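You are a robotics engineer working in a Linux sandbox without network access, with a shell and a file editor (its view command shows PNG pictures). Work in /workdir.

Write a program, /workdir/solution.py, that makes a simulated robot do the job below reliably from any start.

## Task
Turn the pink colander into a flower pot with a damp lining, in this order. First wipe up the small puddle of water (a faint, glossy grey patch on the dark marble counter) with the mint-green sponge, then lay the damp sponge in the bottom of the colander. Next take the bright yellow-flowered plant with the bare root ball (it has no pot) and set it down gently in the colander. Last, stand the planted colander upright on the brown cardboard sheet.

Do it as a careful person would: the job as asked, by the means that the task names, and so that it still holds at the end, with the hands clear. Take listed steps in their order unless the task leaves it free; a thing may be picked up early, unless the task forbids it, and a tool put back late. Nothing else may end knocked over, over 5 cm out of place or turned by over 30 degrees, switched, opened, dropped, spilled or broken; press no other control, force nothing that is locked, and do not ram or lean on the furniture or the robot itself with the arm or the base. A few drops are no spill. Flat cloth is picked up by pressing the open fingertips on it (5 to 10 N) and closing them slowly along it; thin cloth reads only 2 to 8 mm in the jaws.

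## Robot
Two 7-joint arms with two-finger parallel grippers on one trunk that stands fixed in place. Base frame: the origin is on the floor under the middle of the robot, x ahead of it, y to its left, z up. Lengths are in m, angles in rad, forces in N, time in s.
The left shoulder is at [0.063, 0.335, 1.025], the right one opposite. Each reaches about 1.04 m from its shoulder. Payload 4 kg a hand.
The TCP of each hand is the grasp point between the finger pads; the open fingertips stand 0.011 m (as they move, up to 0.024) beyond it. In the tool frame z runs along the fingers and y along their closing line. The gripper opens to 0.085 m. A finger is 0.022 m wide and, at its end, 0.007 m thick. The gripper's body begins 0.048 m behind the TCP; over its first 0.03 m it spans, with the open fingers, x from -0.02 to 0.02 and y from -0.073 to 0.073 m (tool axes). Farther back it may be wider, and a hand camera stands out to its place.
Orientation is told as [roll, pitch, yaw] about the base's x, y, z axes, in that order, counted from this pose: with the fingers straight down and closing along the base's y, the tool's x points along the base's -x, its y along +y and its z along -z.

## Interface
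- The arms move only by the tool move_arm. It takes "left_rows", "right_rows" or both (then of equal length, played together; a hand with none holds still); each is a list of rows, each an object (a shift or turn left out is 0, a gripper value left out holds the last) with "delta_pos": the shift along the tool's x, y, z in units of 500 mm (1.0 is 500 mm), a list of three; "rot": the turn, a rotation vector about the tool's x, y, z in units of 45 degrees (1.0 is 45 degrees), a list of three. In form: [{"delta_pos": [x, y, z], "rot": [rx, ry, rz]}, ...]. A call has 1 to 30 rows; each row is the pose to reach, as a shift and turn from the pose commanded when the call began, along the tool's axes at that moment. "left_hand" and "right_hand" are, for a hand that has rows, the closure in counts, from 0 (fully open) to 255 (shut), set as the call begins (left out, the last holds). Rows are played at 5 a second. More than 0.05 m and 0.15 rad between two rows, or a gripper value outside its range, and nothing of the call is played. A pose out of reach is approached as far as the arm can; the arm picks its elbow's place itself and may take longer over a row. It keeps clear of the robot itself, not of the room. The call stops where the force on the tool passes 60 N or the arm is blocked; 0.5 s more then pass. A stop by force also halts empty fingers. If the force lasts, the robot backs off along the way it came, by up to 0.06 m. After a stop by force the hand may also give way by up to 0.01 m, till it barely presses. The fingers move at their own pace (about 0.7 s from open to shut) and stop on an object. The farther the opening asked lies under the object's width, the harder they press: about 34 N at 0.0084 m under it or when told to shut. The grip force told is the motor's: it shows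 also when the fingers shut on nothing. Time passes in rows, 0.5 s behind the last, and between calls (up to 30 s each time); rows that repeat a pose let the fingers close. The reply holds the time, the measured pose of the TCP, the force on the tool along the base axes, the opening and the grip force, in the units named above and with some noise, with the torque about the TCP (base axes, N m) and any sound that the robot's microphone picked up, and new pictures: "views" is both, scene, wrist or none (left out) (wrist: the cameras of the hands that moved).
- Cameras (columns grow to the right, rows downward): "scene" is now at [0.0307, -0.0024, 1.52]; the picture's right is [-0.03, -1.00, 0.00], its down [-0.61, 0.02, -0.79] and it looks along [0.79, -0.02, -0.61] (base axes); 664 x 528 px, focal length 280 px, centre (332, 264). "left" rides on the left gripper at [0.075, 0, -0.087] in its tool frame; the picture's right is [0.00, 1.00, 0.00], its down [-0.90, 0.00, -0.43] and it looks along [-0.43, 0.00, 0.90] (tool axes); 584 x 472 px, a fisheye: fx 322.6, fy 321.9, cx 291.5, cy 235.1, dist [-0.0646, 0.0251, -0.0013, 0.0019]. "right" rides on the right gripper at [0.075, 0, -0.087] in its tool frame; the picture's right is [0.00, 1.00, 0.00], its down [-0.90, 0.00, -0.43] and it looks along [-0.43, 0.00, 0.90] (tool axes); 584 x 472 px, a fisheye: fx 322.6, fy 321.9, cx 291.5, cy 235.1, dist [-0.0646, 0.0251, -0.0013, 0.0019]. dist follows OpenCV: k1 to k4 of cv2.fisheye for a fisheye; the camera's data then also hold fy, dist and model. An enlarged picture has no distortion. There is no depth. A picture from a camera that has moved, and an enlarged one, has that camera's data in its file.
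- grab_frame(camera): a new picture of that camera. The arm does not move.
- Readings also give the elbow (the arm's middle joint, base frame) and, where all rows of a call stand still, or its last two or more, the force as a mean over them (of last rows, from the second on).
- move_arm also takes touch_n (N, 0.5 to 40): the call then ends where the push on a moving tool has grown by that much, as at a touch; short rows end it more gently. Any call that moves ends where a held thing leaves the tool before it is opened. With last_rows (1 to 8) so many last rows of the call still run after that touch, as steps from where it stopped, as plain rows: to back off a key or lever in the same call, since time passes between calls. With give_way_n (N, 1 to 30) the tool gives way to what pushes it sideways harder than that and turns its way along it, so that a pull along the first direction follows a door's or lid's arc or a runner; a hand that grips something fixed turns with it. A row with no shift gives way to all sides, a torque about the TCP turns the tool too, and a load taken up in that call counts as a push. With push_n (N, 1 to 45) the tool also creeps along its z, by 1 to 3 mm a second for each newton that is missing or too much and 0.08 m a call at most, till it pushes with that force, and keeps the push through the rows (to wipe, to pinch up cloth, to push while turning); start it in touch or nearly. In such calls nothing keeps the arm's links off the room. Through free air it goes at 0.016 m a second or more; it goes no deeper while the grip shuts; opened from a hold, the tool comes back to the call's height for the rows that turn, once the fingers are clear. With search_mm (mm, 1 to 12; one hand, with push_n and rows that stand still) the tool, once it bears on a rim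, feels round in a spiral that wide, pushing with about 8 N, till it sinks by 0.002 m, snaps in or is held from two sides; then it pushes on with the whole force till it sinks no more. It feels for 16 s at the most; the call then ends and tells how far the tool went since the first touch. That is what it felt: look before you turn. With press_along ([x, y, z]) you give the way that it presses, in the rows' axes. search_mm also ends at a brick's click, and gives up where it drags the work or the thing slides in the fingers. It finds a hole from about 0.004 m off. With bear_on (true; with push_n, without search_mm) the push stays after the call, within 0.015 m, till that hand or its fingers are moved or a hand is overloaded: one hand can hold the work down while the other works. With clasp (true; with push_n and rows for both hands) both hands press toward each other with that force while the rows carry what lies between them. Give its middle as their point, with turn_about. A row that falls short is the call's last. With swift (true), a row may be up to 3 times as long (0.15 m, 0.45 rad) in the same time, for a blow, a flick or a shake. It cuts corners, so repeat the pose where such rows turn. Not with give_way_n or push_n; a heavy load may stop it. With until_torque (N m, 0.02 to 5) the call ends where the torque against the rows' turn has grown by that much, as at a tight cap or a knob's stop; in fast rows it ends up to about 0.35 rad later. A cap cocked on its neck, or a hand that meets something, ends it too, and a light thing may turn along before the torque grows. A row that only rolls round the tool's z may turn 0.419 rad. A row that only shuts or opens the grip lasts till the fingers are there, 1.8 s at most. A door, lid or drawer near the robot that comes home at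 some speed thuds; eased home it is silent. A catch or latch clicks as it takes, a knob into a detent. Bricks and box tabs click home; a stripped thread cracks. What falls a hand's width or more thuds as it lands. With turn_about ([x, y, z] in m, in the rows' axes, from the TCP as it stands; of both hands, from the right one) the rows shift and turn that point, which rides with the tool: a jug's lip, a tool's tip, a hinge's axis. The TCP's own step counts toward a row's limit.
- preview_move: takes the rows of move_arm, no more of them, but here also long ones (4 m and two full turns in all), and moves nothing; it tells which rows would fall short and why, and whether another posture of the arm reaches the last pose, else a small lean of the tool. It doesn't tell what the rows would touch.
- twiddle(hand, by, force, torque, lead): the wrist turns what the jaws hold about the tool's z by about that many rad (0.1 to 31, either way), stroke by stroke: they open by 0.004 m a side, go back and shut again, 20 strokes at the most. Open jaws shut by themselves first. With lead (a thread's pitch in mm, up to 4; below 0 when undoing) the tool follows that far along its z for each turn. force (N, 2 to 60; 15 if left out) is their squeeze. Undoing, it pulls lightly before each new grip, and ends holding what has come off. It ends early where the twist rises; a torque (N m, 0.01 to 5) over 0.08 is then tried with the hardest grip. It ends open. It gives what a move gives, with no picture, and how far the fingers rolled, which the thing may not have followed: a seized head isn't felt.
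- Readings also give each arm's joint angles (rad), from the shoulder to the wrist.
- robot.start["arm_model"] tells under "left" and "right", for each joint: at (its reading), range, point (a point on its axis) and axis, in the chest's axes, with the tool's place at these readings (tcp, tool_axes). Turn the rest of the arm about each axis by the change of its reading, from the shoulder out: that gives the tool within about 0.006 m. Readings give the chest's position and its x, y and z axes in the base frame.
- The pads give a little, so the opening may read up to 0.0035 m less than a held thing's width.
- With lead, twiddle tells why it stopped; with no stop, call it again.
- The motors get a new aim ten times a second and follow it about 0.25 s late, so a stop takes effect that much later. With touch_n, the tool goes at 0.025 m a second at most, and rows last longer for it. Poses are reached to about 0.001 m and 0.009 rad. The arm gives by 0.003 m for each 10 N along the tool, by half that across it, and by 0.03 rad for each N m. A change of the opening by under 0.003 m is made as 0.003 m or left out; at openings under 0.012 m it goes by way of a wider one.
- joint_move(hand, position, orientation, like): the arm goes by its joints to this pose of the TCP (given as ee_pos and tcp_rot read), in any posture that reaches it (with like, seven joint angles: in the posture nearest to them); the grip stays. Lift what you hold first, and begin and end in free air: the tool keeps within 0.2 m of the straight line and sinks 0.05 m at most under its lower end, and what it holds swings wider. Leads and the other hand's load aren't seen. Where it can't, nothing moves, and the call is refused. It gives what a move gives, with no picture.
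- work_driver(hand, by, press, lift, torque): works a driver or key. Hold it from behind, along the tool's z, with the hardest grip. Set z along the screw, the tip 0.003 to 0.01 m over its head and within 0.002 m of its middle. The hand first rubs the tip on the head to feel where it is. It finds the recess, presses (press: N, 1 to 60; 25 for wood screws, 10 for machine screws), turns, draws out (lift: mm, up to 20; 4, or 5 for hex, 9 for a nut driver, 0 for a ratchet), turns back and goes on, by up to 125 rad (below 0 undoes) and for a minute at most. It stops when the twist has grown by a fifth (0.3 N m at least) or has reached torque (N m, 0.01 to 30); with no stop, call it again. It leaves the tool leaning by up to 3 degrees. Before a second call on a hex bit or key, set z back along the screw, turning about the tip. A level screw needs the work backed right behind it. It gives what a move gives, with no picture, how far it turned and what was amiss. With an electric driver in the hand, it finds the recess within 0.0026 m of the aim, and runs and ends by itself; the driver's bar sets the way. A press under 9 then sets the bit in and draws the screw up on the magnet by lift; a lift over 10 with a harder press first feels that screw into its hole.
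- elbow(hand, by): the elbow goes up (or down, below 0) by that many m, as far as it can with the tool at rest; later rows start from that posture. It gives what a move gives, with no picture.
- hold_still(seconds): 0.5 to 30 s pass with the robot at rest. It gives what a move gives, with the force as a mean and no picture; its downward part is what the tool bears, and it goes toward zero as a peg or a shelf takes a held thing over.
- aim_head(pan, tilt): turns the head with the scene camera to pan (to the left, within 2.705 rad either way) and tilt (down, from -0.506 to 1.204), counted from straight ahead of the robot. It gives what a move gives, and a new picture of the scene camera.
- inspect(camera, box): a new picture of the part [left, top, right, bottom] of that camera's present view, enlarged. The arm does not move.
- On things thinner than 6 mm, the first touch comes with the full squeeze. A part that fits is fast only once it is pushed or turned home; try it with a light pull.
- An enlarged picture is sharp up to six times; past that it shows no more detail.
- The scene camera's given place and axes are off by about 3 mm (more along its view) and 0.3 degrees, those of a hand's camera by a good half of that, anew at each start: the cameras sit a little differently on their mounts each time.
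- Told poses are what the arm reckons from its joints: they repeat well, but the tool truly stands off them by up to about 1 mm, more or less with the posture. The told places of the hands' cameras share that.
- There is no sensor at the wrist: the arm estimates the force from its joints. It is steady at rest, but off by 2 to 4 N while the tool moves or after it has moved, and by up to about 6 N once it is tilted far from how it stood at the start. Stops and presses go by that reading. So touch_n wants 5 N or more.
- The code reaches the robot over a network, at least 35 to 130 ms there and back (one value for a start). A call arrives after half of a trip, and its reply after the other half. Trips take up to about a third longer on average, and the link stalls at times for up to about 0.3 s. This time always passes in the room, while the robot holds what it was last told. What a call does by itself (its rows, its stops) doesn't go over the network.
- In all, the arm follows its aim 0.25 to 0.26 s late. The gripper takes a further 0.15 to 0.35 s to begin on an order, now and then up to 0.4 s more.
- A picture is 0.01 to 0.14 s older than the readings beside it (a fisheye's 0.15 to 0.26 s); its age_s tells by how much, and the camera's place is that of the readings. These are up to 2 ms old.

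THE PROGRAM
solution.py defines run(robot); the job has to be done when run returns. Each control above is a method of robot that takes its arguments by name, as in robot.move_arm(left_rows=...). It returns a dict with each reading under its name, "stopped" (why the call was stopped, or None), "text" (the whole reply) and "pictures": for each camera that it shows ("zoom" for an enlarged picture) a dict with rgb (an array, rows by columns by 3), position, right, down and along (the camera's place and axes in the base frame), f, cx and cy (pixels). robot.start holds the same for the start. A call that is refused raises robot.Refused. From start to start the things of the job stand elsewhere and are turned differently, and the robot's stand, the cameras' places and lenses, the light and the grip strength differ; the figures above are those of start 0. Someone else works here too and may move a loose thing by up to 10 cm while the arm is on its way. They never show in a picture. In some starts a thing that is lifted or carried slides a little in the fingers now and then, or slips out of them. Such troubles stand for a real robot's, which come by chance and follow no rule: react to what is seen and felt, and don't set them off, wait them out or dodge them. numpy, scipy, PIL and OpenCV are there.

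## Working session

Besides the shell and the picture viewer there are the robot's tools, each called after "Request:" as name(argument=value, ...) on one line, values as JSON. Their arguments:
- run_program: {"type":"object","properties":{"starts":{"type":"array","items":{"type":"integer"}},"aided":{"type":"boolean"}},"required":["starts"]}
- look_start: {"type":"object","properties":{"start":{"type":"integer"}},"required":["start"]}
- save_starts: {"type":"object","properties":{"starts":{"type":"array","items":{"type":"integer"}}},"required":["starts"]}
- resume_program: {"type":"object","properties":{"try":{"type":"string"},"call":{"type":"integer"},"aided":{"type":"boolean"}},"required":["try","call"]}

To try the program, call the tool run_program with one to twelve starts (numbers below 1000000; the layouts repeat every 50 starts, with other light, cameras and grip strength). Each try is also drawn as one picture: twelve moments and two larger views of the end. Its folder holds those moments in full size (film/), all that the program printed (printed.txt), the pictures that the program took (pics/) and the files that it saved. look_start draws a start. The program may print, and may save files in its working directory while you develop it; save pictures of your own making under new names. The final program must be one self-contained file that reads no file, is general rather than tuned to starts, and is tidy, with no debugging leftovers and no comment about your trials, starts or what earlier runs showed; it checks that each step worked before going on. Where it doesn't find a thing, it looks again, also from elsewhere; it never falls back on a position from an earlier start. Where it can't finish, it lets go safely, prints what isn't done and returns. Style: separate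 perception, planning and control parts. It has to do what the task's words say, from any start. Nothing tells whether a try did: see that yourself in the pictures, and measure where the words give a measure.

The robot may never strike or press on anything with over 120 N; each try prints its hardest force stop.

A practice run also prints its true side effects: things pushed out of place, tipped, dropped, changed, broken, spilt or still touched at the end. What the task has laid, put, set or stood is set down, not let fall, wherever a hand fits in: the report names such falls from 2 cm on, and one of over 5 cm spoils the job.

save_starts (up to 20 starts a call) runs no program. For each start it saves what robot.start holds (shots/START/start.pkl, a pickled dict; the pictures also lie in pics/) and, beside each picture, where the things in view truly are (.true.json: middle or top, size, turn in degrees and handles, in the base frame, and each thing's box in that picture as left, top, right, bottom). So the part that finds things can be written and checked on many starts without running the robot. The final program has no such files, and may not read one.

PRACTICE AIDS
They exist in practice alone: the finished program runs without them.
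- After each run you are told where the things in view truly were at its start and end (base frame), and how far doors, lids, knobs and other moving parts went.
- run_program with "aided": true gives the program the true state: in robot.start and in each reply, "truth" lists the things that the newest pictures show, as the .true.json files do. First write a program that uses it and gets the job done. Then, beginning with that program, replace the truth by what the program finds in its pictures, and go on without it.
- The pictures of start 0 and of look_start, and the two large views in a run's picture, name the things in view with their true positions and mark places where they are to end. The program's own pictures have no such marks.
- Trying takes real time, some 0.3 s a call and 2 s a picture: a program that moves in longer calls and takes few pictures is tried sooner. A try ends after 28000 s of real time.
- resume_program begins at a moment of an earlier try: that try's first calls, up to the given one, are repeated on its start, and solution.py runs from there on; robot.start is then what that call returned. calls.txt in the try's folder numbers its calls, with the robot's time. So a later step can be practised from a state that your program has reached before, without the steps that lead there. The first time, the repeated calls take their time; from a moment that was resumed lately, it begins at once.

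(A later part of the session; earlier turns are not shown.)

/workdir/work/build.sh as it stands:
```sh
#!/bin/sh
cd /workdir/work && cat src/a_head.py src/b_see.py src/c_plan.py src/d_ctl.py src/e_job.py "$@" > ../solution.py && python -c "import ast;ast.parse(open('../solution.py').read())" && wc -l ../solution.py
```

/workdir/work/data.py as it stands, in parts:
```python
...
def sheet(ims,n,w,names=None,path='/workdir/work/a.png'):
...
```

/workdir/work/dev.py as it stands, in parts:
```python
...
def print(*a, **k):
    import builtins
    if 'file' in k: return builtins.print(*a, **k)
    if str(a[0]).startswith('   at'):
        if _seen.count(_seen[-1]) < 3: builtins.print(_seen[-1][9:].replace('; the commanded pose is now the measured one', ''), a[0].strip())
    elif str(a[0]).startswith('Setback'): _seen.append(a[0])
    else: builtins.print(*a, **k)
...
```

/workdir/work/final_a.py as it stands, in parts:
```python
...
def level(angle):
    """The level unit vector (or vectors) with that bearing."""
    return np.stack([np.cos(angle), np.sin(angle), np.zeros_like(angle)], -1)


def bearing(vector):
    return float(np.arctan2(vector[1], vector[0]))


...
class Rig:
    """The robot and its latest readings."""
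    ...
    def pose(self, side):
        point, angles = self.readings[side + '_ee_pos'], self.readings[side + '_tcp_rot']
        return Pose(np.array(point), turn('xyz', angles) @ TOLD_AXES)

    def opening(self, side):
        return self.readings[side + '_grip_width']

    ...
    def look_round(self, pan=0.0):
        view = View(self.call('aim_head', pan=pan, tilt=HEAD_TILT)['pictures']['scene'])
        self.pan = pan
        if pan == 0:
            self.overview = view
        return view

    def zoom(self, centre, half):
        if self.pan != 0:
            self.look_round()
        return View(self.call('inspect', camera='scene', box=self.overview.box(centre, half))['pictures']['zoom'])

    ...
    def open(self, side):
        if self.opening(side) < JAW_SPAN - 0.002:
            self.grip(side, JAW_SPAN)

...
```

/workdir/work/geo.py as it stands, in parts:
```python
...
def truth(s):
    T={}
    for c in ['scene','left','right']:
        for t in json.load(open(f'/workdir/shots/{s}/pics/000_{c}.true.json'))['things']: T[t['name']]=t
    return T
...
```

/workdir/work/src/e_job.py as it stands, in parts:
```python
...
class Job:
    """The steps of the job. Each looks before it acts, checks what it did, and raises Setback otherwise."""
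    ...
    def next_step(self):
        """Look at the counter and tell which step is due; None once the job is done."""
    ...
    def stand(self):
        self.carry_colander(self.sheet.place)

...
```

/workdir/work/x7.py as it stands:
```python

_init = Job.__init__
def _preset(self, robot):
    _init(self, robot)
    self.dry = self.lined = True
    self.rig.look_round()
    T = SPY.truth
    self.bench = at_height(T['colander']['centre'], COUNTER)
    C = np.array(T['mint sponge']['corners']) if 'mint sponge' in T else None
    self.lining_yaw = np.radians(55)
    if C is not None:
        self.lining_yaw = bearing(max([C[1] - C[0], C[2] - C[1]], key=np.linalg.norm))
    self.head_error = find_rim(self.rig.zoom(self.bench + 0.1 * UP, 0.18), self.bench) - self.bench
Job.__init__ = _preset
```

Request:
run_program(starts=[30,31,32,33,34,35,36,37,38,39])

```text
start 30: the program ran to its end; ended at 253 s after 125 calls; force stops 0; side effects: none; picture: runs/061_start30/film.png
truly, at the start (base frame, m): mint sponge middle [0.55, -0.32, 0.922]; colander middle [0.558, -0.116, 0.976], turned 0.0 degrees; yellow kalanchoe middle [0.602, 0.436, 1.023], turned -111.0 degrees; spray card top [0.922, 0.02, 0.913], turned 90.0 degrees
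truly, at the end (base frame, m): mint sponge middle [0.899, 0.029, 0.961]; colander middle [0.896, 0.031, 0.98], turned 26.0 degrees; yellow kalanchoe middle [0.911, 0.037, 1.084], turned -74.0 degrees; spray card top [0.922, 0.02, 0.913], turned 90.0 degrees; rain boot middle [0.28, -0.9, 1.096], turned -70.0 degrees; lid middle [0.51, -0.75, 1.087], turned 90.0 degrees; spray paint can middle [0.51, -0.75, 0.998], turned 90.0 degrees
truly, parts that move: plant mister trigger turns from 0 (shut) to 20 (open) degrees: -0 at the start, -0 to -0 on the way, -0 at the end; left wall cupboard door turns from 0 (shut) to 108 (open) degrees: 0 at the start, 0 to 0 on the way, 0 at the end
The job is done.

start 31: the program ran to its end; ended at 264 s after 130 calls; force stops 0; side effects: none; picture: runs/061_start31/film.png
truly, at the start (base frame, m): mint sponge middle [0.55, -0.37, 0.922]; colander middle [0.55, -0.077, 0.976], turned 70.0 degrees; yellow kalanchoe middle [0.648, 0.292, 1.023], turned 80.0 degrees; spray card top [0.908, 0.09, 0.913], turned -99.0 degrees
truly, at the end (base frame, m): mint sponge middle [0.908, 0.091, 0.961]; colander middle [0.908, 0.091, 0.98], turned 65.0 degrees; yellow kalanchoe middle [0.889, 0.096, 1.083], turned 87.0 degrees; spray card top [0.908, 0.09, 0.913], turned -99.0 degrees; rain boot middle [0.28, -0.95, 1.096], turned -70.0 degrees; lid middle [0.51, -0.8, 1.087], turned 90.0 degrees; spray paint can middle [0.51, -0.8, 0.998], turned 90.0 degrees; cream kalanchoe middle [0.551, 0.698, 1.032], turned 90.0 degrees
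truly, parts that move: kitchen scale tare button slides from 0 (shut) to 2 (open) mm: -0 at the start, -0 to -0 on the way, -0 at the end; plant mister trigger turns from 0 (shut) to 20 (open) degrees: -0 at the start, -0 to -0 on the way, -0 at the end
The job is done.

start 32: the program ran to its end; ended at 332 s after 163 calls; force stops 0; side effects: none; picture: runs/061_start32/film.png
truly, at the start (base frame, m): mint sponge middle [0.55, -0.32, 0.922]; colander middle [0.508, 0.05, 0.976], turned -96.0 degrees; yellow kalanchoe middle [0.597, 0.32, 1.023], turned 151.0 degrees; spray card top [0.884, 0.072, 0.913], turned -105.0 degrees
truly, at the end (base frame, m): mint sponge middle [0.875, 0.071, 0.961]; colander middle [0.874, 0.07, 0.98], turned -98.0 degrees; yellow kalanchoe middle [0.883, 0.052, 1.082], turned -159.0 degrees; spray card top [0.884, 0.072, 0.913], turned -105.0 degrees; rain boot middle [0.28, -0.9, 1.096], turned -70.0 degrees; lid middle [0.51, -0.75, 1.087], turned 90.0 degrees; spray paint can middle [0.51, -0.75, 0.998], turned 90.0 degrees
truly, parts that move: left wall cupboard door turns from 0 (shut) to 108 (open) degrees: 0 at the start, 0 to 0 on the way, 0 at the end; plant mister trigger turns from 0 (shut) to 20 (open) degrees: -0 at the start, -0 to -0 on the way, -0 at the end
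Setback: the plant has slid in the jaws.
The job is done.

start 33: the program ran to its end; ended at 1578 s after 753 calls; force stops 0; side effects: spray card was pushed out of place; picture: runs/061_start33/film.png
truly, at the start (base frame, m): mint sponge middle [0.45, -0.37, 0.922]; colander middle [0.421, 0.004, 0.976], turned -178.0 degrees; yellow kalanchoe middle [0.39, 0.332, 1.023], turned 121.0 degrees; spray card top [0.816, 0.018, 0.913], turned 90.0 degrees
truly, at the end (base frame, m): mint sponge middle [0.911, 0.084, 0.961]; colander middle [0.913, 0.081, 0.98], turned -151.0 degrees; yellow kalanchoe middle [0.93, 0.076, 1.083], turned -100.0 degrees; spray card top [1.047, 0.039, 0.913], turned 110.0 degrees; lid middle [0.41, -0.8, 1.087], turned 90.0 degrees; rain boot middle [0.18, -0.95, 1.096], turned -70.0 degrees; spray paint can middle [0.41, -0.8, 0.998], turned 90.0 degrees; cream kalanchoe middle [0.451, 0.698, 1.032], turned 90.0 degrees; orange mini rose middle [0.453, 0.818, 1.043], turned 90.0 degrees; nursery pot middle [0.464, 0.696, 0.958], turned 90.0 degrees; nursery pot middle [0.464, 0.585, 0.958], turned 90.0 degrees; nursery pot middle [0.464, 0.807, 0.958], turned 90.0 degrees; leopard print shoe middle [0.46, -0.66, 0.931], turned 65.0 degrees; flower box middle [0.525, 0.696, 0.979], turned 90.0 degrees
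truly, parts that move: plant mister trigger turns from 0 (shut) to 20 (open) degrees: -0 at the start, -0 to -0 on the way, -0 at the end; left wall cupboard door turns from 0 (shut) to 108 (open) degrees: 0 at the start, 0 to 0 on the way, 0 at the end; kitchen scale tare button slides from 0 (shut) to 2 (open) mm: -0 at the start, -0 to -0 on the way, -0 at the end
Setback: no hand can get at the plant.
Setback: the plant has slid in the jaws.
Setback: no hand can get at the colander's wall.
Setback: no hand can get at the colander's wall.
Setback: no hand can get at the colander's wall.
Setback: no hand can get at the colander's wall.
Setback: no hand can get at the colander's wall.
Setback: no hand can get at the colander's wall.
Setback: no hand can get at the colander's wall.
Setback: no hand can get at the colander's wall.
Setback: no hand can get at the colander's wall.
Setback: no hand can get at the colander's wall.
Setback: no hand can get at the colander's wall.
Setback: no hand can get at the colander's wall.
Not done: stand the colander on the cardboard.

start 34: the program ran to its end; ended at 258 s after 129 calls; force stops 0; side effects: none; picture: runs/061_start34/film.png
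truly, at the start (base frame, m): mint sponge middle [0.45, -0.37, 0.922]; colander middle [0.461, -0.042, 0.976], turned -95.0 degrees; yellow kalanchoe middle [0.452, 0.282, 1.023], turned -152.0 degrees; spray card top [0.77, 0.03, 0.913], turned 90.0 degrees
truly, at the end (base frame, m): mint sponge middle [0.777, 0.024, 0.961]; colander middle [0.777, 0.026, 0.98], turned -97.0 degrees; yellow kalanchoe middle [0.79, 0.012, 1.083], turned -145.0 degrees; spray card top [0.77, 0.03, 0.913], turned 90.0 degrees; lid middle [0.41, -0.8, 1.087], turned 90.0 degrees; rain boot middle [0.18, -0.95, 1.096], turned -70.0 degrees; spray paint can middle [0.41, -0.8, 0.998], turned 90.0 degrees; cream kalanchoe middle [0.451, 0.698, 1.032], turned 90.0 degrees; nursery pot middle [0.464, 0.696, 0.958], turned 90.0 degrees; nursery pot middle [0.464, 0.585, 0.958], turned 90.0 degrees; leopard print shoe middle [0.46, -0.66, 0.931], turned 65.0 degrees; flower box middle [0.525, 0.696, 0.979], turned 90.0 degrees
truly, parts that move: plant mister trigger turns from 0 (shut) to 20 (open) degrees: -0 at the start, -0 to -0 on the way, -0 at the end
The job is done.

start 35: the program ran to its end; ended at 255 s after 126 calls; force stops 0; side effects: none; picture: runs/061_start35/film.png
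truly, at the start (base frame, m): mint sponge middle [0.5, -0.37, 0.922]; colander middle [0.48, -0.101, 0.976], turned -26.0 degrees; yellow kalanchoe middle [0.512, 0.343, 1.023], turned 104.0 degrees; spray card top [0.865, 0.128, 0.913], turned -90.0 degrees
truly, at the end (base frame, m): mint sponge middle [0.865, 0.134, 0.961]; colander middle [0.866, 0.132, 0.98], turned -59.0 degrees; yellow kalanchoe middle [0.849, 0.137, 1.083], turned 82.0 degrees; spray card top [0.865, 0.128, 0.913], turned -90.0 degrees; lid middle [0.46, -0.8, 1.087], turned 90.0 degrees; rain boot middle [0.23, -0.95, 1.096], turned -70.0 degrees; spray paint can middle [0.46, -0.8, 0.998], turned 90.0 degrees; cream kalanchoe middle [0.501, 0.698, 1.032], turned 90.0 degrees; orange mini rose middle [0.503, 0.818, 1.043], turned 90.0 degrees; nursery pot middle [0.514, 0.696, 0.958], turned 90.0 degrees
truly, parts that move: plant mister trigger turns from 0 (shut) to 20 (open) degrees: -0 at the start, -0 to -0 on the way, -0 at the end; kitchen scale tare button slides from 0 (shut) to 2 (open) mm: -0 at the start, -0 to -0 on the way, -0 at the end
The job is done.

start 36: the program ran to its end; ended at 416 s after 196 calls; force stops 0; side effects: none; picture: runs/061_start36/film.png
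truly, at the start (base frame, m): mint sponge middle [0.55, -0.37, 0.922]; colander middle [0.509, -0.15, 0.976], turned 3.0 degrees; yellow kalanchoe middle [0.527, 0.389, 1.023], turned -102.0 degrees; spray card top [0.944, 0.162, 0.913], turned 90.0 degrees
truly, at the end (base frame, m): mint sponge middle [0.933, 0.164, 0.96]; colander middle [0.932, 0.164, 0.98], turned 35.0 degrees; yellow kalanchoe middle [0.947, 0.17, 1.084], turned -69.0 degrees; spray card top [0.944, 0.162, 0.913], turned 90.0 degrees; rain boot middle [0.28, -0.95, 1.096], turned -70.0 degrees; lid middle [0.51, -0.8, 1.087], turned 90.0 degrees; spray paint can middle [0.51, -0.8, 0.998], turned 90.0 degrees; cream kalanchoe middle [0.551, 0.698, 1.032], turned 90.0 degrees
truly, parts that move: left wall cupboard door turns from 0 (shut) to 108 (open) degrees: 0 at the start, 0 to 0 on the way, 0 at the end; plant mister trigger turns from 0 (shut) to 20 (open) degrees: -0 at the start, -0 to -0 on the way, -0 at the end
Setback: the plant has slid in the jaws.
Setback: the plant has slid in the jaws.
The job is done.

start 37: the program ran to its end; ended at 267 s after 127 calls; force stops 0; side effects: none; picture: runs/061_start37/film.png
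truly, at the start (base frame, m): mint sponge middle [0.5, -0.37, 0.922]; colander middle [0.471, -0.158, 0.976], turned -92.0 degrees; yellow kalanchoe middle [0.566, 0.387, 1.023], turned -171.0 degrees; spray card top [0.831, 0.145, 0.913], turned -82.0 degrees
truly, at the end (base frame, m): mint sponge middle [0.844, 0.152, 0.961]; colander middle [0.845, 0.151, 0.98], turned -94.0 degrees; yellow kalanchoe middle [0.854, 0.135, 1.083], turned -157.0 degrees; spray card top [0.831, 0.145, 0.913], turned -82.0 degrees; lid middle [0.46, -0.8, 1.087], turned 90.0 degrees; rain boot middle [0.23, -0.95, 1.096], turned -70.0 degrees; spray paint can middle [0.46, -0.8, 0.998], turned 90.0 degrees; cream kalanchoe middle [0.501, 0.698, 1.032], turned 90.0 degrees; nursery pot middle [0.514, 0.696, 0.958], turned 90.0 degrees
truly, parts that move: plant mister trigger turns from 0 (shut) to 20 (open) degrees: -0 at the start, -0 to -0 on the way, -0 at the end
The job is done.

start 38: the program ran to its end; ended at 253 s after 124 calls; force stops 0; side effects: none; picture: runs/061_start38/film.png
truly, at the start (base frame, m): mint sponge middle [0.55, -0.32, 0.922]; colander middle [0.545, -0.031, 0.976], turned -114.0 degrees; yellow kalanchoe middle [0.611, 0.324, 1.023], turned -120.0 degrees; spray card top [0.914, 0.102, 0.913], turned -101.0 degrees
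truly, at the end (base frame, m): mint sponge middle [0.921, 0.107, 0.961]; colander middle [0.92, 0.107, 0.98], turned -114.0 degrees; yellow kalanchoe middle [0.937, 0.098, 1.084], turned -111.0 degrees; spray card top [0.914, 0.102, 0.913], turned -101.0 degrees; rain boot middle [0.28, -0.9, 1.096], turned -70.0 degrees; lid middle [0.51, -0.75, 1.087], turned 90.0 degrees; spray paint can middle [0.51, -0.75, 0.998], turned 90.0 degrees
truly, parts that move: left wall cupboard door turns from 0 (shut) to 108 (open) degrees: 0 at the start, 0 to 0 on the way, 0 at the end
The job is done.

start 39: the program ran to its end; ended at 259 s after 124 calls; force stops 0; side effects: none; picture: runs/061_start39/film.png
truly, at the start (base frame, m): mint sponge middle [0.45, -0.32, 0.922]; colander middle [0.428, 0.005, 0.976], turned 77.0 degrees; yellow kalanchoe middle [0.595, 0.407, 1.023], turned -133.0 degrees; spray card top [0.784, 0.106, 0.913], turned -174.0 degrees
truly, at the end (base frame, m): mint sponge middle [0.794, 0.102, 0.961]; colander middle [0.795, 0.104, 0.98], turned 75.0 degrees; yellow kalanchoe middle [0.814, 0.1, 1.083], turned -105.0 degrees; spray card top [0.784, 0.106, 0.913], turned -174.0 degrees; lid middle [0.41, -0.75, 1.087], turned 90.0 degrees; rain boot middle [0.18, -0.9, 1.096], turned -70.0 degrees; spray paint can middle [0.41, -0.75, 0.998], turned 90.0 degrees; cream kalanchoe middle [0.451, 0.748, 1.032], turned 90.0 degrees; nursery pot middle [0.464, 0.635, 0.958], turned 90.0 degrees; nursery pot middle [0.464, 0.746, 0.958], turned 90.0 degrees; leopard print shoe middle [0.46, -0.61, 0.931], turned 65.0 degrees
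truly, parts that move: plant mister trigger turns from 0 (shut) to 20 (open) degrees: -0 at the start, -0 to -0 on the way, -0 at the end; left wall cupboard door turns from 0 (shut) to 108 (open) degrees: 0 at the start, 0 to 0 on the way, 0 at the end
The job is done.
```

View /workdir/runs/061_start33/film.png

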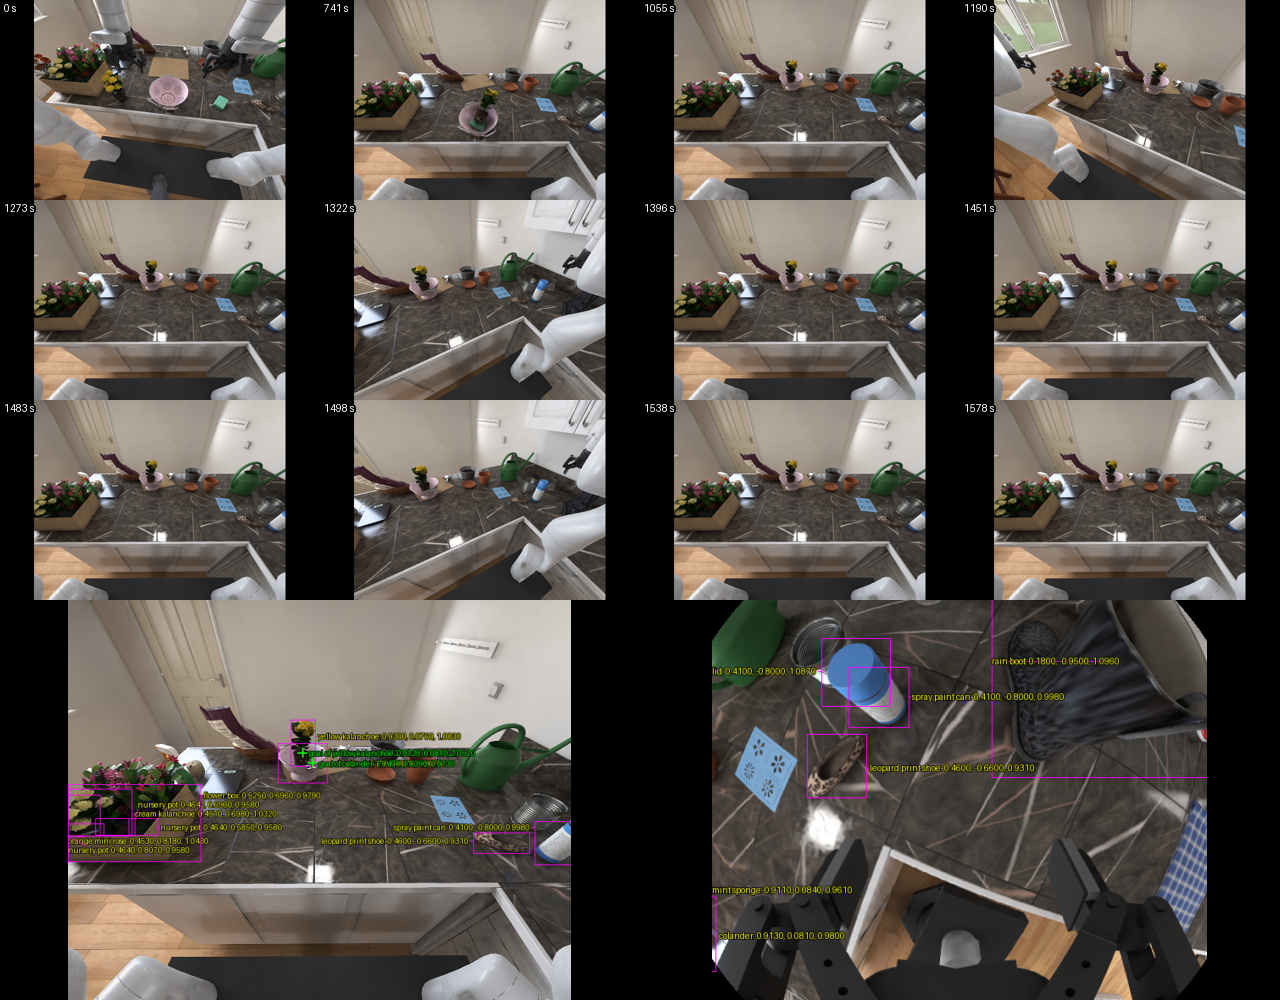

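```bash
cd /workdir/runs/061_start33; ls pics | grep png | wc -l; ls pics | grep png | sed -n '55,330p' | tr '\n' ' ' | sed 's/.png//g' | cut -c1-3500; echo; sed -n '50,330p' calls.txt | awk '{printf "%s:%s ", $1, substr($4,1,4)}' | cut -c1-2800
```

```text
313
161_scene 162_zoom 164_right 170_left 185_scene 186_zoom 187_scene 188_scene 189_zoom 192_right 198_right 200_right 205_right 212_right 221_scene 222_zoom 223_scene 224_scene 225_zoom 227_left 229_scene 232_right 234_right 239_right 241_right 242_right 248_right 252_scene 253_zoom 254_scene 255_scene 256_zoom 258_left 262_right 264_right 270_right 273_right 275_right 278_right 281_right 284_right 293_scene 294_zoom 295_scene 296_scene 297_zoom 299_left 303_right 305_right 311_right 314_right 316_right 317_zoom 320_right 327_right 332_scene 333_zoom 334_scene 335_scene 336_zoom 339_right 346_left 360_scene 361_zoom 362_scene 363_scene 364_scene 366_left 368_scene 369_zoom 371_right 376_left 390_scene 391_zoom 392_scene 393_scene 394_zoom 397_right 403_left 405_left 410_left 417_left 425_scene 426_zoom 427_scene 428_scene 429_zoom 431_left 433_scene 436_right 438_right 443_right 445_right 446_right 451_right 455_scene 456_zoom 457_scene 458_scene 459_zoom 461_left 466_right 468_right 473_right 476_right 478_right 479_zoom 483_right 489_right 494_scene 495_zoom 496_scene 497_scene 498_zoom 501_right 508_left 522_scene 523_zoom 524_scene 525_scene 526_scene 528_left 532_left 536_right 538_scene 539_zoom 541_left 543_scene 544_zoom 545_scene 546_scene 547_scene 549_left 553_left 557_right 559_scene 560_zoom 563_left 566_scene 567_zoom 568_scene 569_scene 570_scene 572_left 576_left 580_right 582_scene 583_zoom 585_left 587_scene 588_zoom 589_scene 590_scene 591_scene 593_left 597_left 601_right 603_scene 604_zoom 606_left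 608_scene 609_zoom 610_scene 611_scene 612_scene 614_left 618_left 622_right 624_scene 625_zoom 627_left 629_scene 630_zoom 631_scene 632_scene 633_scene 635_left 639_left 643_right 645_scene 646_zoom 648_left 650_scene 651_zoom 652_scene 653_scene 654_scene 656_left 660_left 664_right 666_scene 667_zoom 669_left 671_scene 672_zoom 673_scene 674_scene 675_scene 677_left 681_left 685_right 687_scene 688_zoom 690_left 692_scene 693_zoom 694_scene 695_scene 696_scene 698_left 702_left 706_right 708_scene 709_zoom 711_left 713_scene 714_zoom 715_scene 716_scene 717_scene 719_left 723_left 727_right 729_scene 730_zoom 732_left 734_scene 735_zoom 736_scene 737_scene 738_scene 740_left 744_left 748_right 750_scene 751_zoom 753_left 755_scene 756_zoom 757_scene 758_scene 759_scene 761_left 765_left 769_right 771_scene 772_zoom 774_left 776_scene 777_zoom 778_scene 779_scene 780_scene 782_left 786_left 790_right 792_scene 793_zoom 795_left 

50:aim_ 51:aim_ 52:insp 53:join 54:join 55:grab 56:join 57:join 58:join 59:join 60:join 61:join 62:grab 63:move 64:grab 65:move 66:move 67:move 68:move 69:grab 70:move 71:move 72:grab 73:move 74:grab 75:insp 76:move 77:move 78:grab 79:move 80:move 81:move 82:hold 83:move 84:grab 85:move 86:move 87:move 88:join 89:join 90:join 91:join 92:aim_ 93:insp 94:aim_ 95:aim_ 96:insp 97:join 98:grab 99:join 100:join 101:grab 102:join 103:aim_ 104:insp 105:aim_ 106:aim_ 107:insp 108:join 109:grab 110:join 111:join 112:grab 113:join 114:move 115:join 116:join 117:join 118:grab 119:move 120:move 121:move 122:move 123:move 124:move 125:move 126:move 127:join 128:join 129:move 130:aim_ 131:insp 132:aim_ 133:aim_ 134:insp 135:join 136:grab 137:join 138:move 139:join 140:join 141:grab 142:move 143:move 144:move 145:move 146:move 147:move 148:move 149:move 150:move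 151:join 152:join 153:move 154:aim_ 155:insp 156:aim_ 157:aim_ 158:insp 159:join 160:join 161:grab 162:join 163:join 164:join 165:join 166:grab 167:move 168:grab 169:move 170:move 171:move 172:move 173:grab 174:move 175:move 176:join 177:join 178:move 179:grab 180:move 181:move 182:move 183:move 184:join 185:join 186:join 187:aim_ 188:insp 189:aim_ 190:aim_ 191:insp 192:join 193:grab 194:join 195:aim_ 196:join 197:join 198:grab 199:move 200:grab 201:move 202:move 203:move 204:move 205:grab 206:join 207:grab 208:grab 209:move 210:move 211:move 212:move 213:grab 214:join 215:join 216:move 217:aim_ 218:insp 219:aim_ 220:aim_ 221:insp 222:join 223:grab 224:join 225:join 226:join 227:grab 228:move 229:grab 230:move 231:move 232:move 233:move 234:grab 235:move 236:move 237:grab 238:move 239:grab 240:move 241:move 242:grab 243:move 244:move 245:grab 246:move 247:move 248:grab 249:move 250:move 251:move 252:move 253:move 254:join 255:join 256:aim_ 257:insp 258:aim_ 259:aim_ 260:insp 261:join 262:grab 263:join 264:join 265:join 266:grab 267:move 268:grab 269:move 270:move 271:move 272:move 273:grab 274:move 275:move 276:grab 277:move 278:grab 279:insp 280:move 281:move 282:grab 283:move 284:move 285:move 286:hold 287:move 288:grab 289:move 290:move 291:join 292:join 293:aim_ 294:insp 295:aim_ 296:aim_ 297:insp 298:join 299:join 300:grab 301:join 302:join 303:move 304:join 305:join 306:join 307:grab 308:move 309:move 310:move 311:move 312:move 313:move 314:move 315:move 316:move 317:join 318:join 319:move 320:aim_ 321:insp 322:aim_ 323:aim_ 324:aim_ 325:join 326:grab 327:join 328:aim_ 329:insp 330:join 
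```

```bash
cd /workdir/work; cat > t38.py <<'EOF'
import sys,glob,os,numpy as np
from PIL import Image
from data import sheet
d='/workdir/runs/'+sys.argv[1]
F=[f for f in sorted(glob.glob(d+'/pics/*.png')) if int(sys.argv[2])<=int(os.path.basename(f)[:3])<=int(sys.argv[3]) and any(k in os.path.basename(f) for k in sys.argv[4].split(','))]
print(len(F))
F=F[:30]
sheet([np.array(Image.open(f).convert('RGB')) for f in F],6,320,[os.path.basename(f)[:-4] for f in F])
EOF
ls ../runs/061_start33/pics | grep png | head -56 | tr '\n' ' '; python t38.py 061_start33 80 430 zoom
```

```text
000_left.png 000_right.png 000_scene.png 005_scene.png 006_zoom.png 007_scene.png 008_zoom.png 013_zoom.png 014_right.png 018_scene.png 021_right.png 024_right.png 030_right.png 033_right.png 039_right.png 042_zoom.png 043_right.png 044_scene.png 045_zoom.png 048_right.png 049_right.png 055_right.png 060_scene.png 061_zoom.png 062_scene.png 063_scene.png 064_zoom.png 068_right.png 077_right.png 080_right.png 086_right.png 089_right.png 092_right.png 093_zoom.png 097_right.png 104_right.png 115_scene.png 116_zoom.png 117_scene.png 118_scene.png 119_zoom.png 121_left.png 125_right.png 127_scene.png 128_zoom.png 129_scene.png 130_scene.png 131_zoom.png 133_left.png 137_right.png 144_left.png 158_scene.png 159_zoom.png 160_scene.png 161_scene.png 162_zoom.png 24
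```

View /workdir/work/a.png

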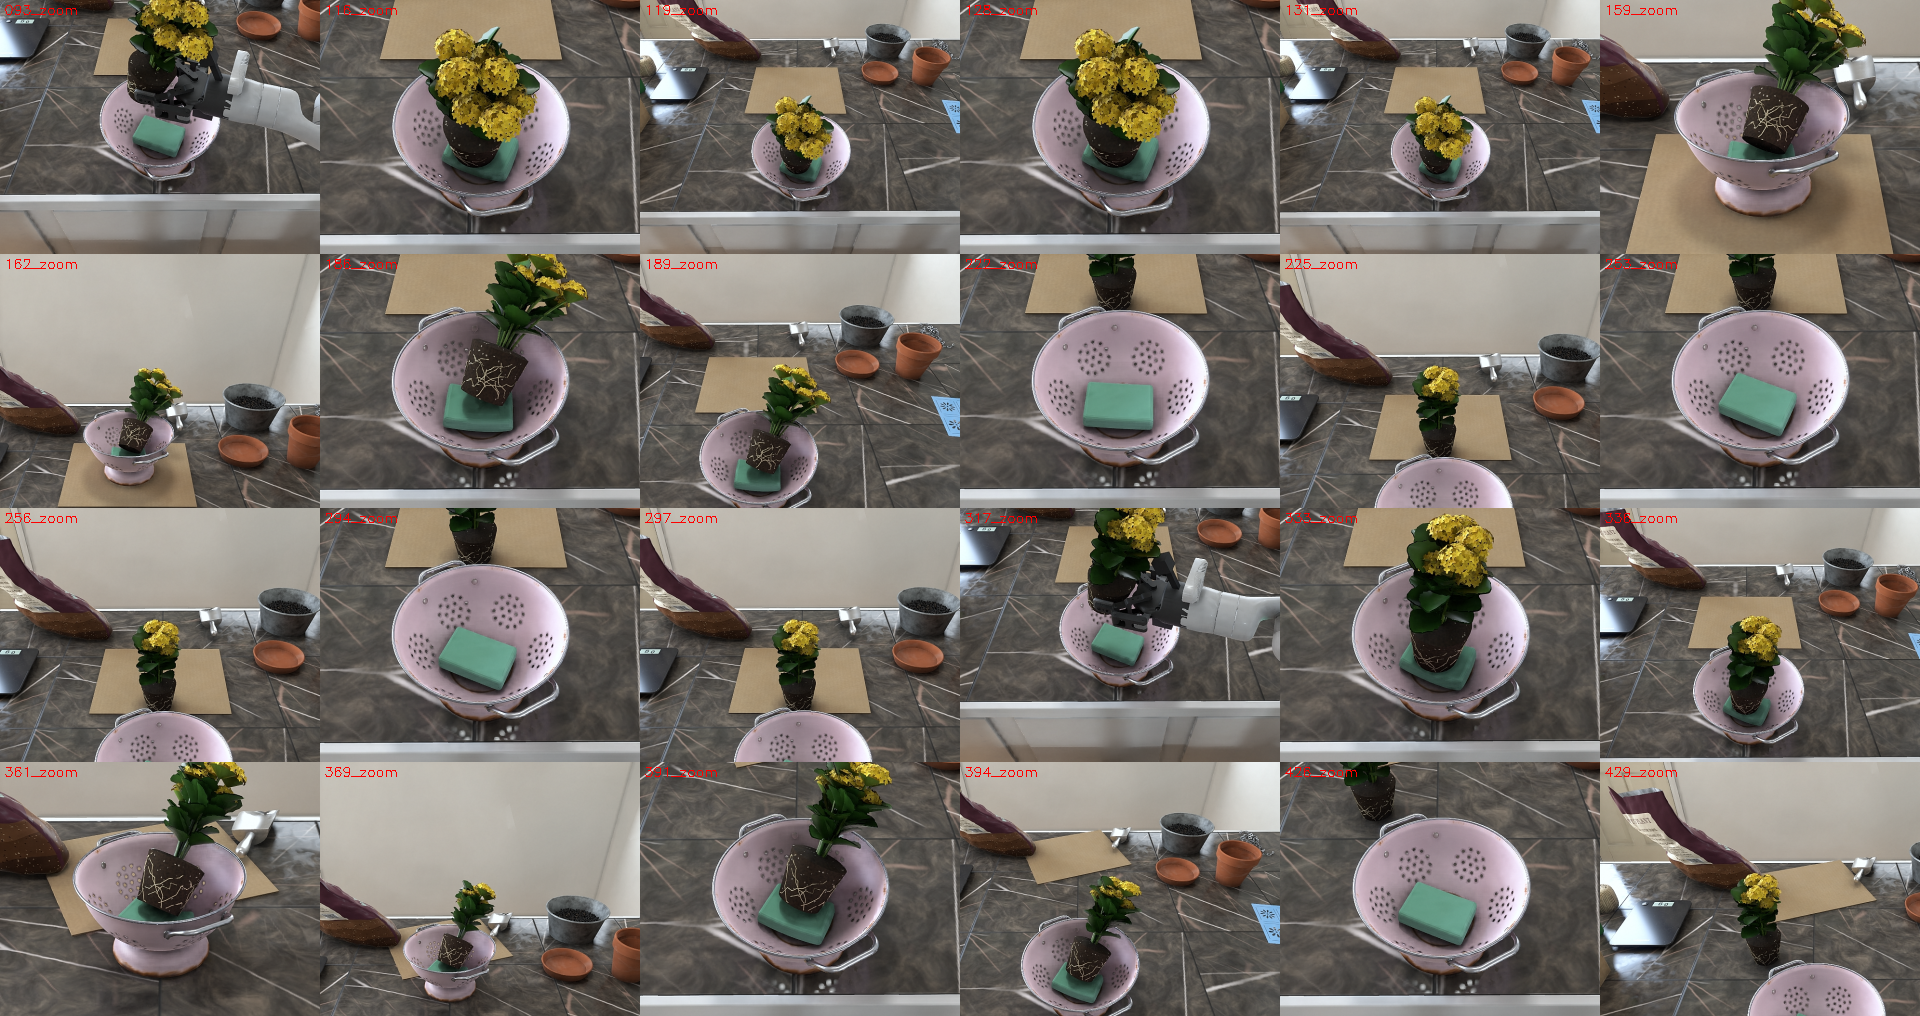

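```bash
cd /workdir/work; cat > x14.py <<'EOF'

# harness: one traced carry in short calls
_play = Rig.play
def _split(self, side, goals, step, spin=0.08, **o):
    if 'carry_colander' in SPY.tag and self.asked.get(side) == 0.0 and not o:
        a = self.pose(side); b = goals[-1]
        r = _play(self, side, goals, step, spin)
        self.look_round(); self.zoom(b.point + 0.1 * level(bearing(b.axes[:, 2])), 0.22)
        T = SPY.truth
        print(self.pose(side).point.round(3), round(np.degrees(bearing(b.axes[:, 2]))), self.opening(side), self.readings[side + '_gripper_force'], self.readings[side + '_wrist_force'], self.readings[side + '_torque'], *[f"{n[:3]}{T[n].get('centre', T[n].get('top'))} {T[n].get('yaw')} t{T[n].get('tilt')}" for n in ('colander', 'yellow kalanchoe', 'spray card')])
        return r
    return _play(self, side, goals, step, spin, **o)
Rig.play = _split
def _run(robot):
    job = Job(robot)
    step = job.next_step(); print(step.__name__, job.plant, np.degrees(job.plant.tilt), SPY.truth['yellow kalanchoe']['tilt'], SPY.truth['yellow kalanchoe']['centre'], SPY.truth['colander']['centre'])
    job.stand()
    job.rig.look_round()
EOF
./build.sh dev.py x7.py x14.py
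```

```text
1745 ../solution.py
```

Request:
resume_program(try="061_start33", call=292, aided=true)

```text
start 33: the program ran to its end; ended at 672 s after 32 calls; force stops 0; side effects: spray card was pushed out of place; scoop was pushed out of place; picture: runs/062_start33/film.png
truly, at the start (base frame, m): mint sponge middle [0.45, -0.37, 0.922]; colander middle [0.421, 0.004, 0.976], turned -178.0 degrees; yellow kalanchoe middle [0.39, 0.332, 1.023], turned 121.0 degrees; spray card top [0.816, 0.018, 0.913], turned 90.0 degrees
truly, at the end (base frame, m): mint sponge middle [0.903, 0.074, 0.962]; colander middle [0.911, 0.072, 0.98], turned -152.0 degrees; yellow kalanchoe middle [0.988, 0.032, 1.056], turned -60.0 degrees; lid middle [0.41, -0.8, 1.087], turned 90.0 degrees; scrap cardboard sheet middle [1.048, 0.025, 0.912], turned 104.0 degrees; rain boot middle [0.18, -0.95, 1.096], turned -70.0 degrees; spray paint can middle [0.41, -0.8, 0.998], turned 90.0 degrees; kitchen scale middle [0.84, 0.48, 0.919], turned 90.0 degrees; leopard print shoe middle [0.46, -0.66, 0.931], turned 65.0 degrees
truly, parts that move: plant mister trigger turns from 0 (shut) to 20 (open) degrees: -0 at the start, -0 to -0 on the way, -0 at the end
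stand Plant(ball=array([0.42630882, 0.01663498, 1.00740458]), axis=array([ 0.13726345, -0.14574762,  0.97975322])) 11.549177838777647 10 [0.451, 0.006, 1.078] [0.42, 0.001, 0.976]
[0.329 0.047 1.027] -27 0.0041 21.3 [-1.6, 1.7, -6.6] [0.36, 0.33, -0.13] col[0.418, -0.005, 0.998] -163.0 t1 yel[0.442, -0.001, 1.101] -92.0 t7 spr[1.046, 0.025, 0.913] 104.0 tNone
[0.811 0.103 1.027] -17 0.0089 21.5 [-1.8, 0.9, -5.7] [0.12, 0.37, -0.1] col[0.906, 0.073, 0.986] -151.0 t6 yel[0.99, 0.03, 1.054] -61.0 t58 spr[1.048, 0.025, 0.913] 104.0 tNone
steps stand
END min[0.903, 0.074, 0.962] tNone col[0.911, 0.072, 0.98] t0 yel[0.988, 0.032, 1.056] t52
```

```bash
cd /workdir/work; python t38.py 062_start33 0 999 zoom,left,scene; cat ../runs/062_start33/trace.txt | cut -c1-260 | grep -v "^slide" | head -50
```

```text
14
1 613.9 _preset aim_head
2 None _preset inspect
3 615.1 survey.search.views aim_head
4 None survey inspect
5 616.5 search.views aim_head
6 617.6 locate_plant.search.views aim_head
7 None locate_plant.search.inspect_plant inspect
8 621.0 locate_plant.search.inspect_plant joint_move r [0.3821, -0.4856, 1.2947] F [1.4, -0.7, -3.8] w 0.0853 g 0.1 q [-0.8, -0.1, 0.0, 1.3, -0.5, 1.7, 0.8] | co[0.42, 0.001, 0.976] -159.0 t0 ye[0.451, 0.006, 1.078] -88.0 t10
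9 624.1 locate_plant.search.inspect_plant joint_move r [0.479, -0.2986, 1.28] F [2.7, -0.6, -2.3] w 0.0853 g 0.0 q [-0.6, 0.2, -0.0, 1.3, -0.9, 1.8, 1.6] | co[0.42, 0.001, 0.976] -159.0 t0 ye[0.451, 0.006, 1.078] -88.0 t10
10 None locate_plant.search.inspect_plant grab_frame
11 627.3 locate_plant.search.inspect_plant joint_move r [0.4077, -0.5139, 1.2424] F [2.4, -0.3, -1.2] w 0.0853 g 0.0 q [-0.8, 0.1, 0.1, 1.3, -0.5, 1.7, 0.8] | co[0.42, 0.001, 0.976] -159.0 t0 ye[0.451, 0.006, 1.078] -88.0 t10
12 630.4 locate_plant.search.inspect_plant joint_move r [0.2189, -0.6861, 1.28] F [2.3, 0.7, -0.1] w 0.0853 g 0.1 q [-1.2, -0.1, -0.0, 1.2, -0.0, 1.6, 0.0] | co[0.42, 0.001, 0.976] -159.0 t0 ye[0.451, 0.006, 1.078] -88.0 t10
13 633.2 stand.carry_colander move_arm l [0.2184, 0.6863, 1.2795] F [0.0, 1.3, 0.5] w 0.0451 g 0.2 q [-1.0, -0.1, 0.1, 1.2, 0.0, 1.6, -0.0] | co[0.42, 0.001, 0.976] -159.0 t0 ye[0.451, 0.006, 1.078] -88.0 t10
14 636.4 stand.carry_colander joint_move l [0.4099, 0.4225, 1.2347] F [-0.4, 1.2, -1.2] w 0.0451 g 0.1 q [-0.1, -0.2, 0.1, 1.5, 0.1, 1.4, 0.4] | co[0.42, 0.001, 0.976] -159.0 t0 ye[0.451, 0.006, 1.078] -88.0 t10
15 639.4 stand.carry_colander joint_move l [0.3264, 0.1311, 1.1852] F [-1.1, 1.9, 0.4] w 0.0451 g 0.1 q [0.8, -0.3, 0.0, 1.8, 0.2, 1.2, 0.9] | co[0.42, 0.001, 0.976] -159.0 t0 ye[0.451, 0.006, 1.078] -88.0 t10
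16 640.7 stand.carry_colander joint_move l [0.2869, 0.0702, 1.1179] F [-2.0, 1.3, 1.9] w 0.0451 g 0.1 q [1.0, -0.2, -0.0, 1.9, 0.2, 1.1, 1.0] | co[0.42, 0.001, 0.976] -159.0 t0 ye[0.451, 0.006, 1.078] -88.0 t10
17 None stand.carry_colander.locate_colander grab_frame
18 642.9 stand.carry_colander move_arm l [0.3088, 0.0586, 1.0637] F [-2.5, 1.4, 0.9] w 0.0451 g 0.0 q [1.0, -0.1, 0.0, 2.0, 0.2, 0.9, 0.9] | co[0.42, 0.001, 0.976] -159.0 t0 ye[0.451, 0.006, 1.078] -88.0 t10
19 646.5 stand.carry_colander move_arm l [0.3298, 0.0479, 1.0078] F [-3.3, 0.9, 0.6] w 0.0451 g 0.0 q [1.0, 0.0, 0.0, 2.1, 0.3, 0.7, 0.9] | co[0.42, 0.001, 0.976] -159.0 t0 ye[0.451, 0.006, 1.078] -88.0 t10
20 648.8 stand.carry_colander move_arm l [0.3296, 0.048, 1.0074] F [-1.9, 3.3, 0.0] w 0.0035 g 21.0 q [1.0, 0.0, 0.0, 2.1, 0.3, 0.7, 0.9] | co[0.419, -0.002, 0.977] -162.0 t0 ye[0.448, 0.001, 1.079] -91.0 t9
21 651.5 stand.carry_colander move_arm l [0.3292, 0.0473, 1.0269] F [-1.5, 1.8, -6.7] w 0.0041 g 21.5 q [1.0, -0.0, 0.0, 2.0, 0.3, 0.8, 0.9] | co[0.418, -0.005, 0.998] -163.0 t1 ye[0.442, -0.001, 1.101] -92.0 t7
22 652.6 stand.carry_colander aim_head
23 None stand.carry_colander inspect
24 660.1 stand.carry_colander move_arm l [0.727, 0.0927, 1.0281] F [-1.3, 1.1, -6.9] w 0.0092 g 21.1 q [0.4, 0.7, 0.2, 1.0, -0.1, 1.1, 1.6] | co[0.821, 0.06, 0.986] -153.0 t6 ye[0.905, 0.015, 1.053] -64.0 t58
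25 663.0 stand.carry_colander move_arm l [0.811, 0.1031, 1.0269] F [-2.8, 1.2, -4.7] w 0.0089 g 21.5 q [0.3, 1.0, 0.2, 0.4, -0.2, 1.4, 1.6] | co[0.906, 0.073, 0.986] -151.0 t6 ye[0.99, 0.03, 1.054] -62.0 t58
26 664.1 stand.carry_colander aim_head
27 None stand.carry_colander inspect
28 None stand.carry_colander grab_frame
29 666.0 stand.carry_colander.set_colander_down move_arm l [0.8118, 0.1033, 1.0109] F [-2.3, 3.0, -1.1] w 0.0041 g 21.1 q [0.3, 1.0, 0.2, 0.4, -0.2, 1.3, 1.6] | co[0.909, 0.072, 0.98] -152.0 t1 ye[0.987, 0.032, 1.057] -58.0 t52
30 668.8 stand.carry_colander.set_colander_down move_arm l [0.811, 0.1029, 1.0092] F [-1.3, 0.2, 1.1] w 0.04 g 0.0 q [0.3, 1.0, 0.2, 0.5, -0.2, 1.3, 1.6] | co[0.911, 0.072, 0.98] -152.0 t0 ye[0.988, 0.032, 1.056] -60.0 t52
31 671.1 stand.carry_colander.set_colander_down move_arm l [0.7809, 0.1119, 1.0837] F [-2.5, 1.3, -0.2] w 0.04 g 0.1 q [0.3, 0.9, 0.2, 0.4, -0.2, 1.4, 1.6] | co[0.911, 0.072, 0.98] -152.0 t0 ye[0.988, 0.032, 1.056] -60.0 t52
32 672.1  aim_head
```

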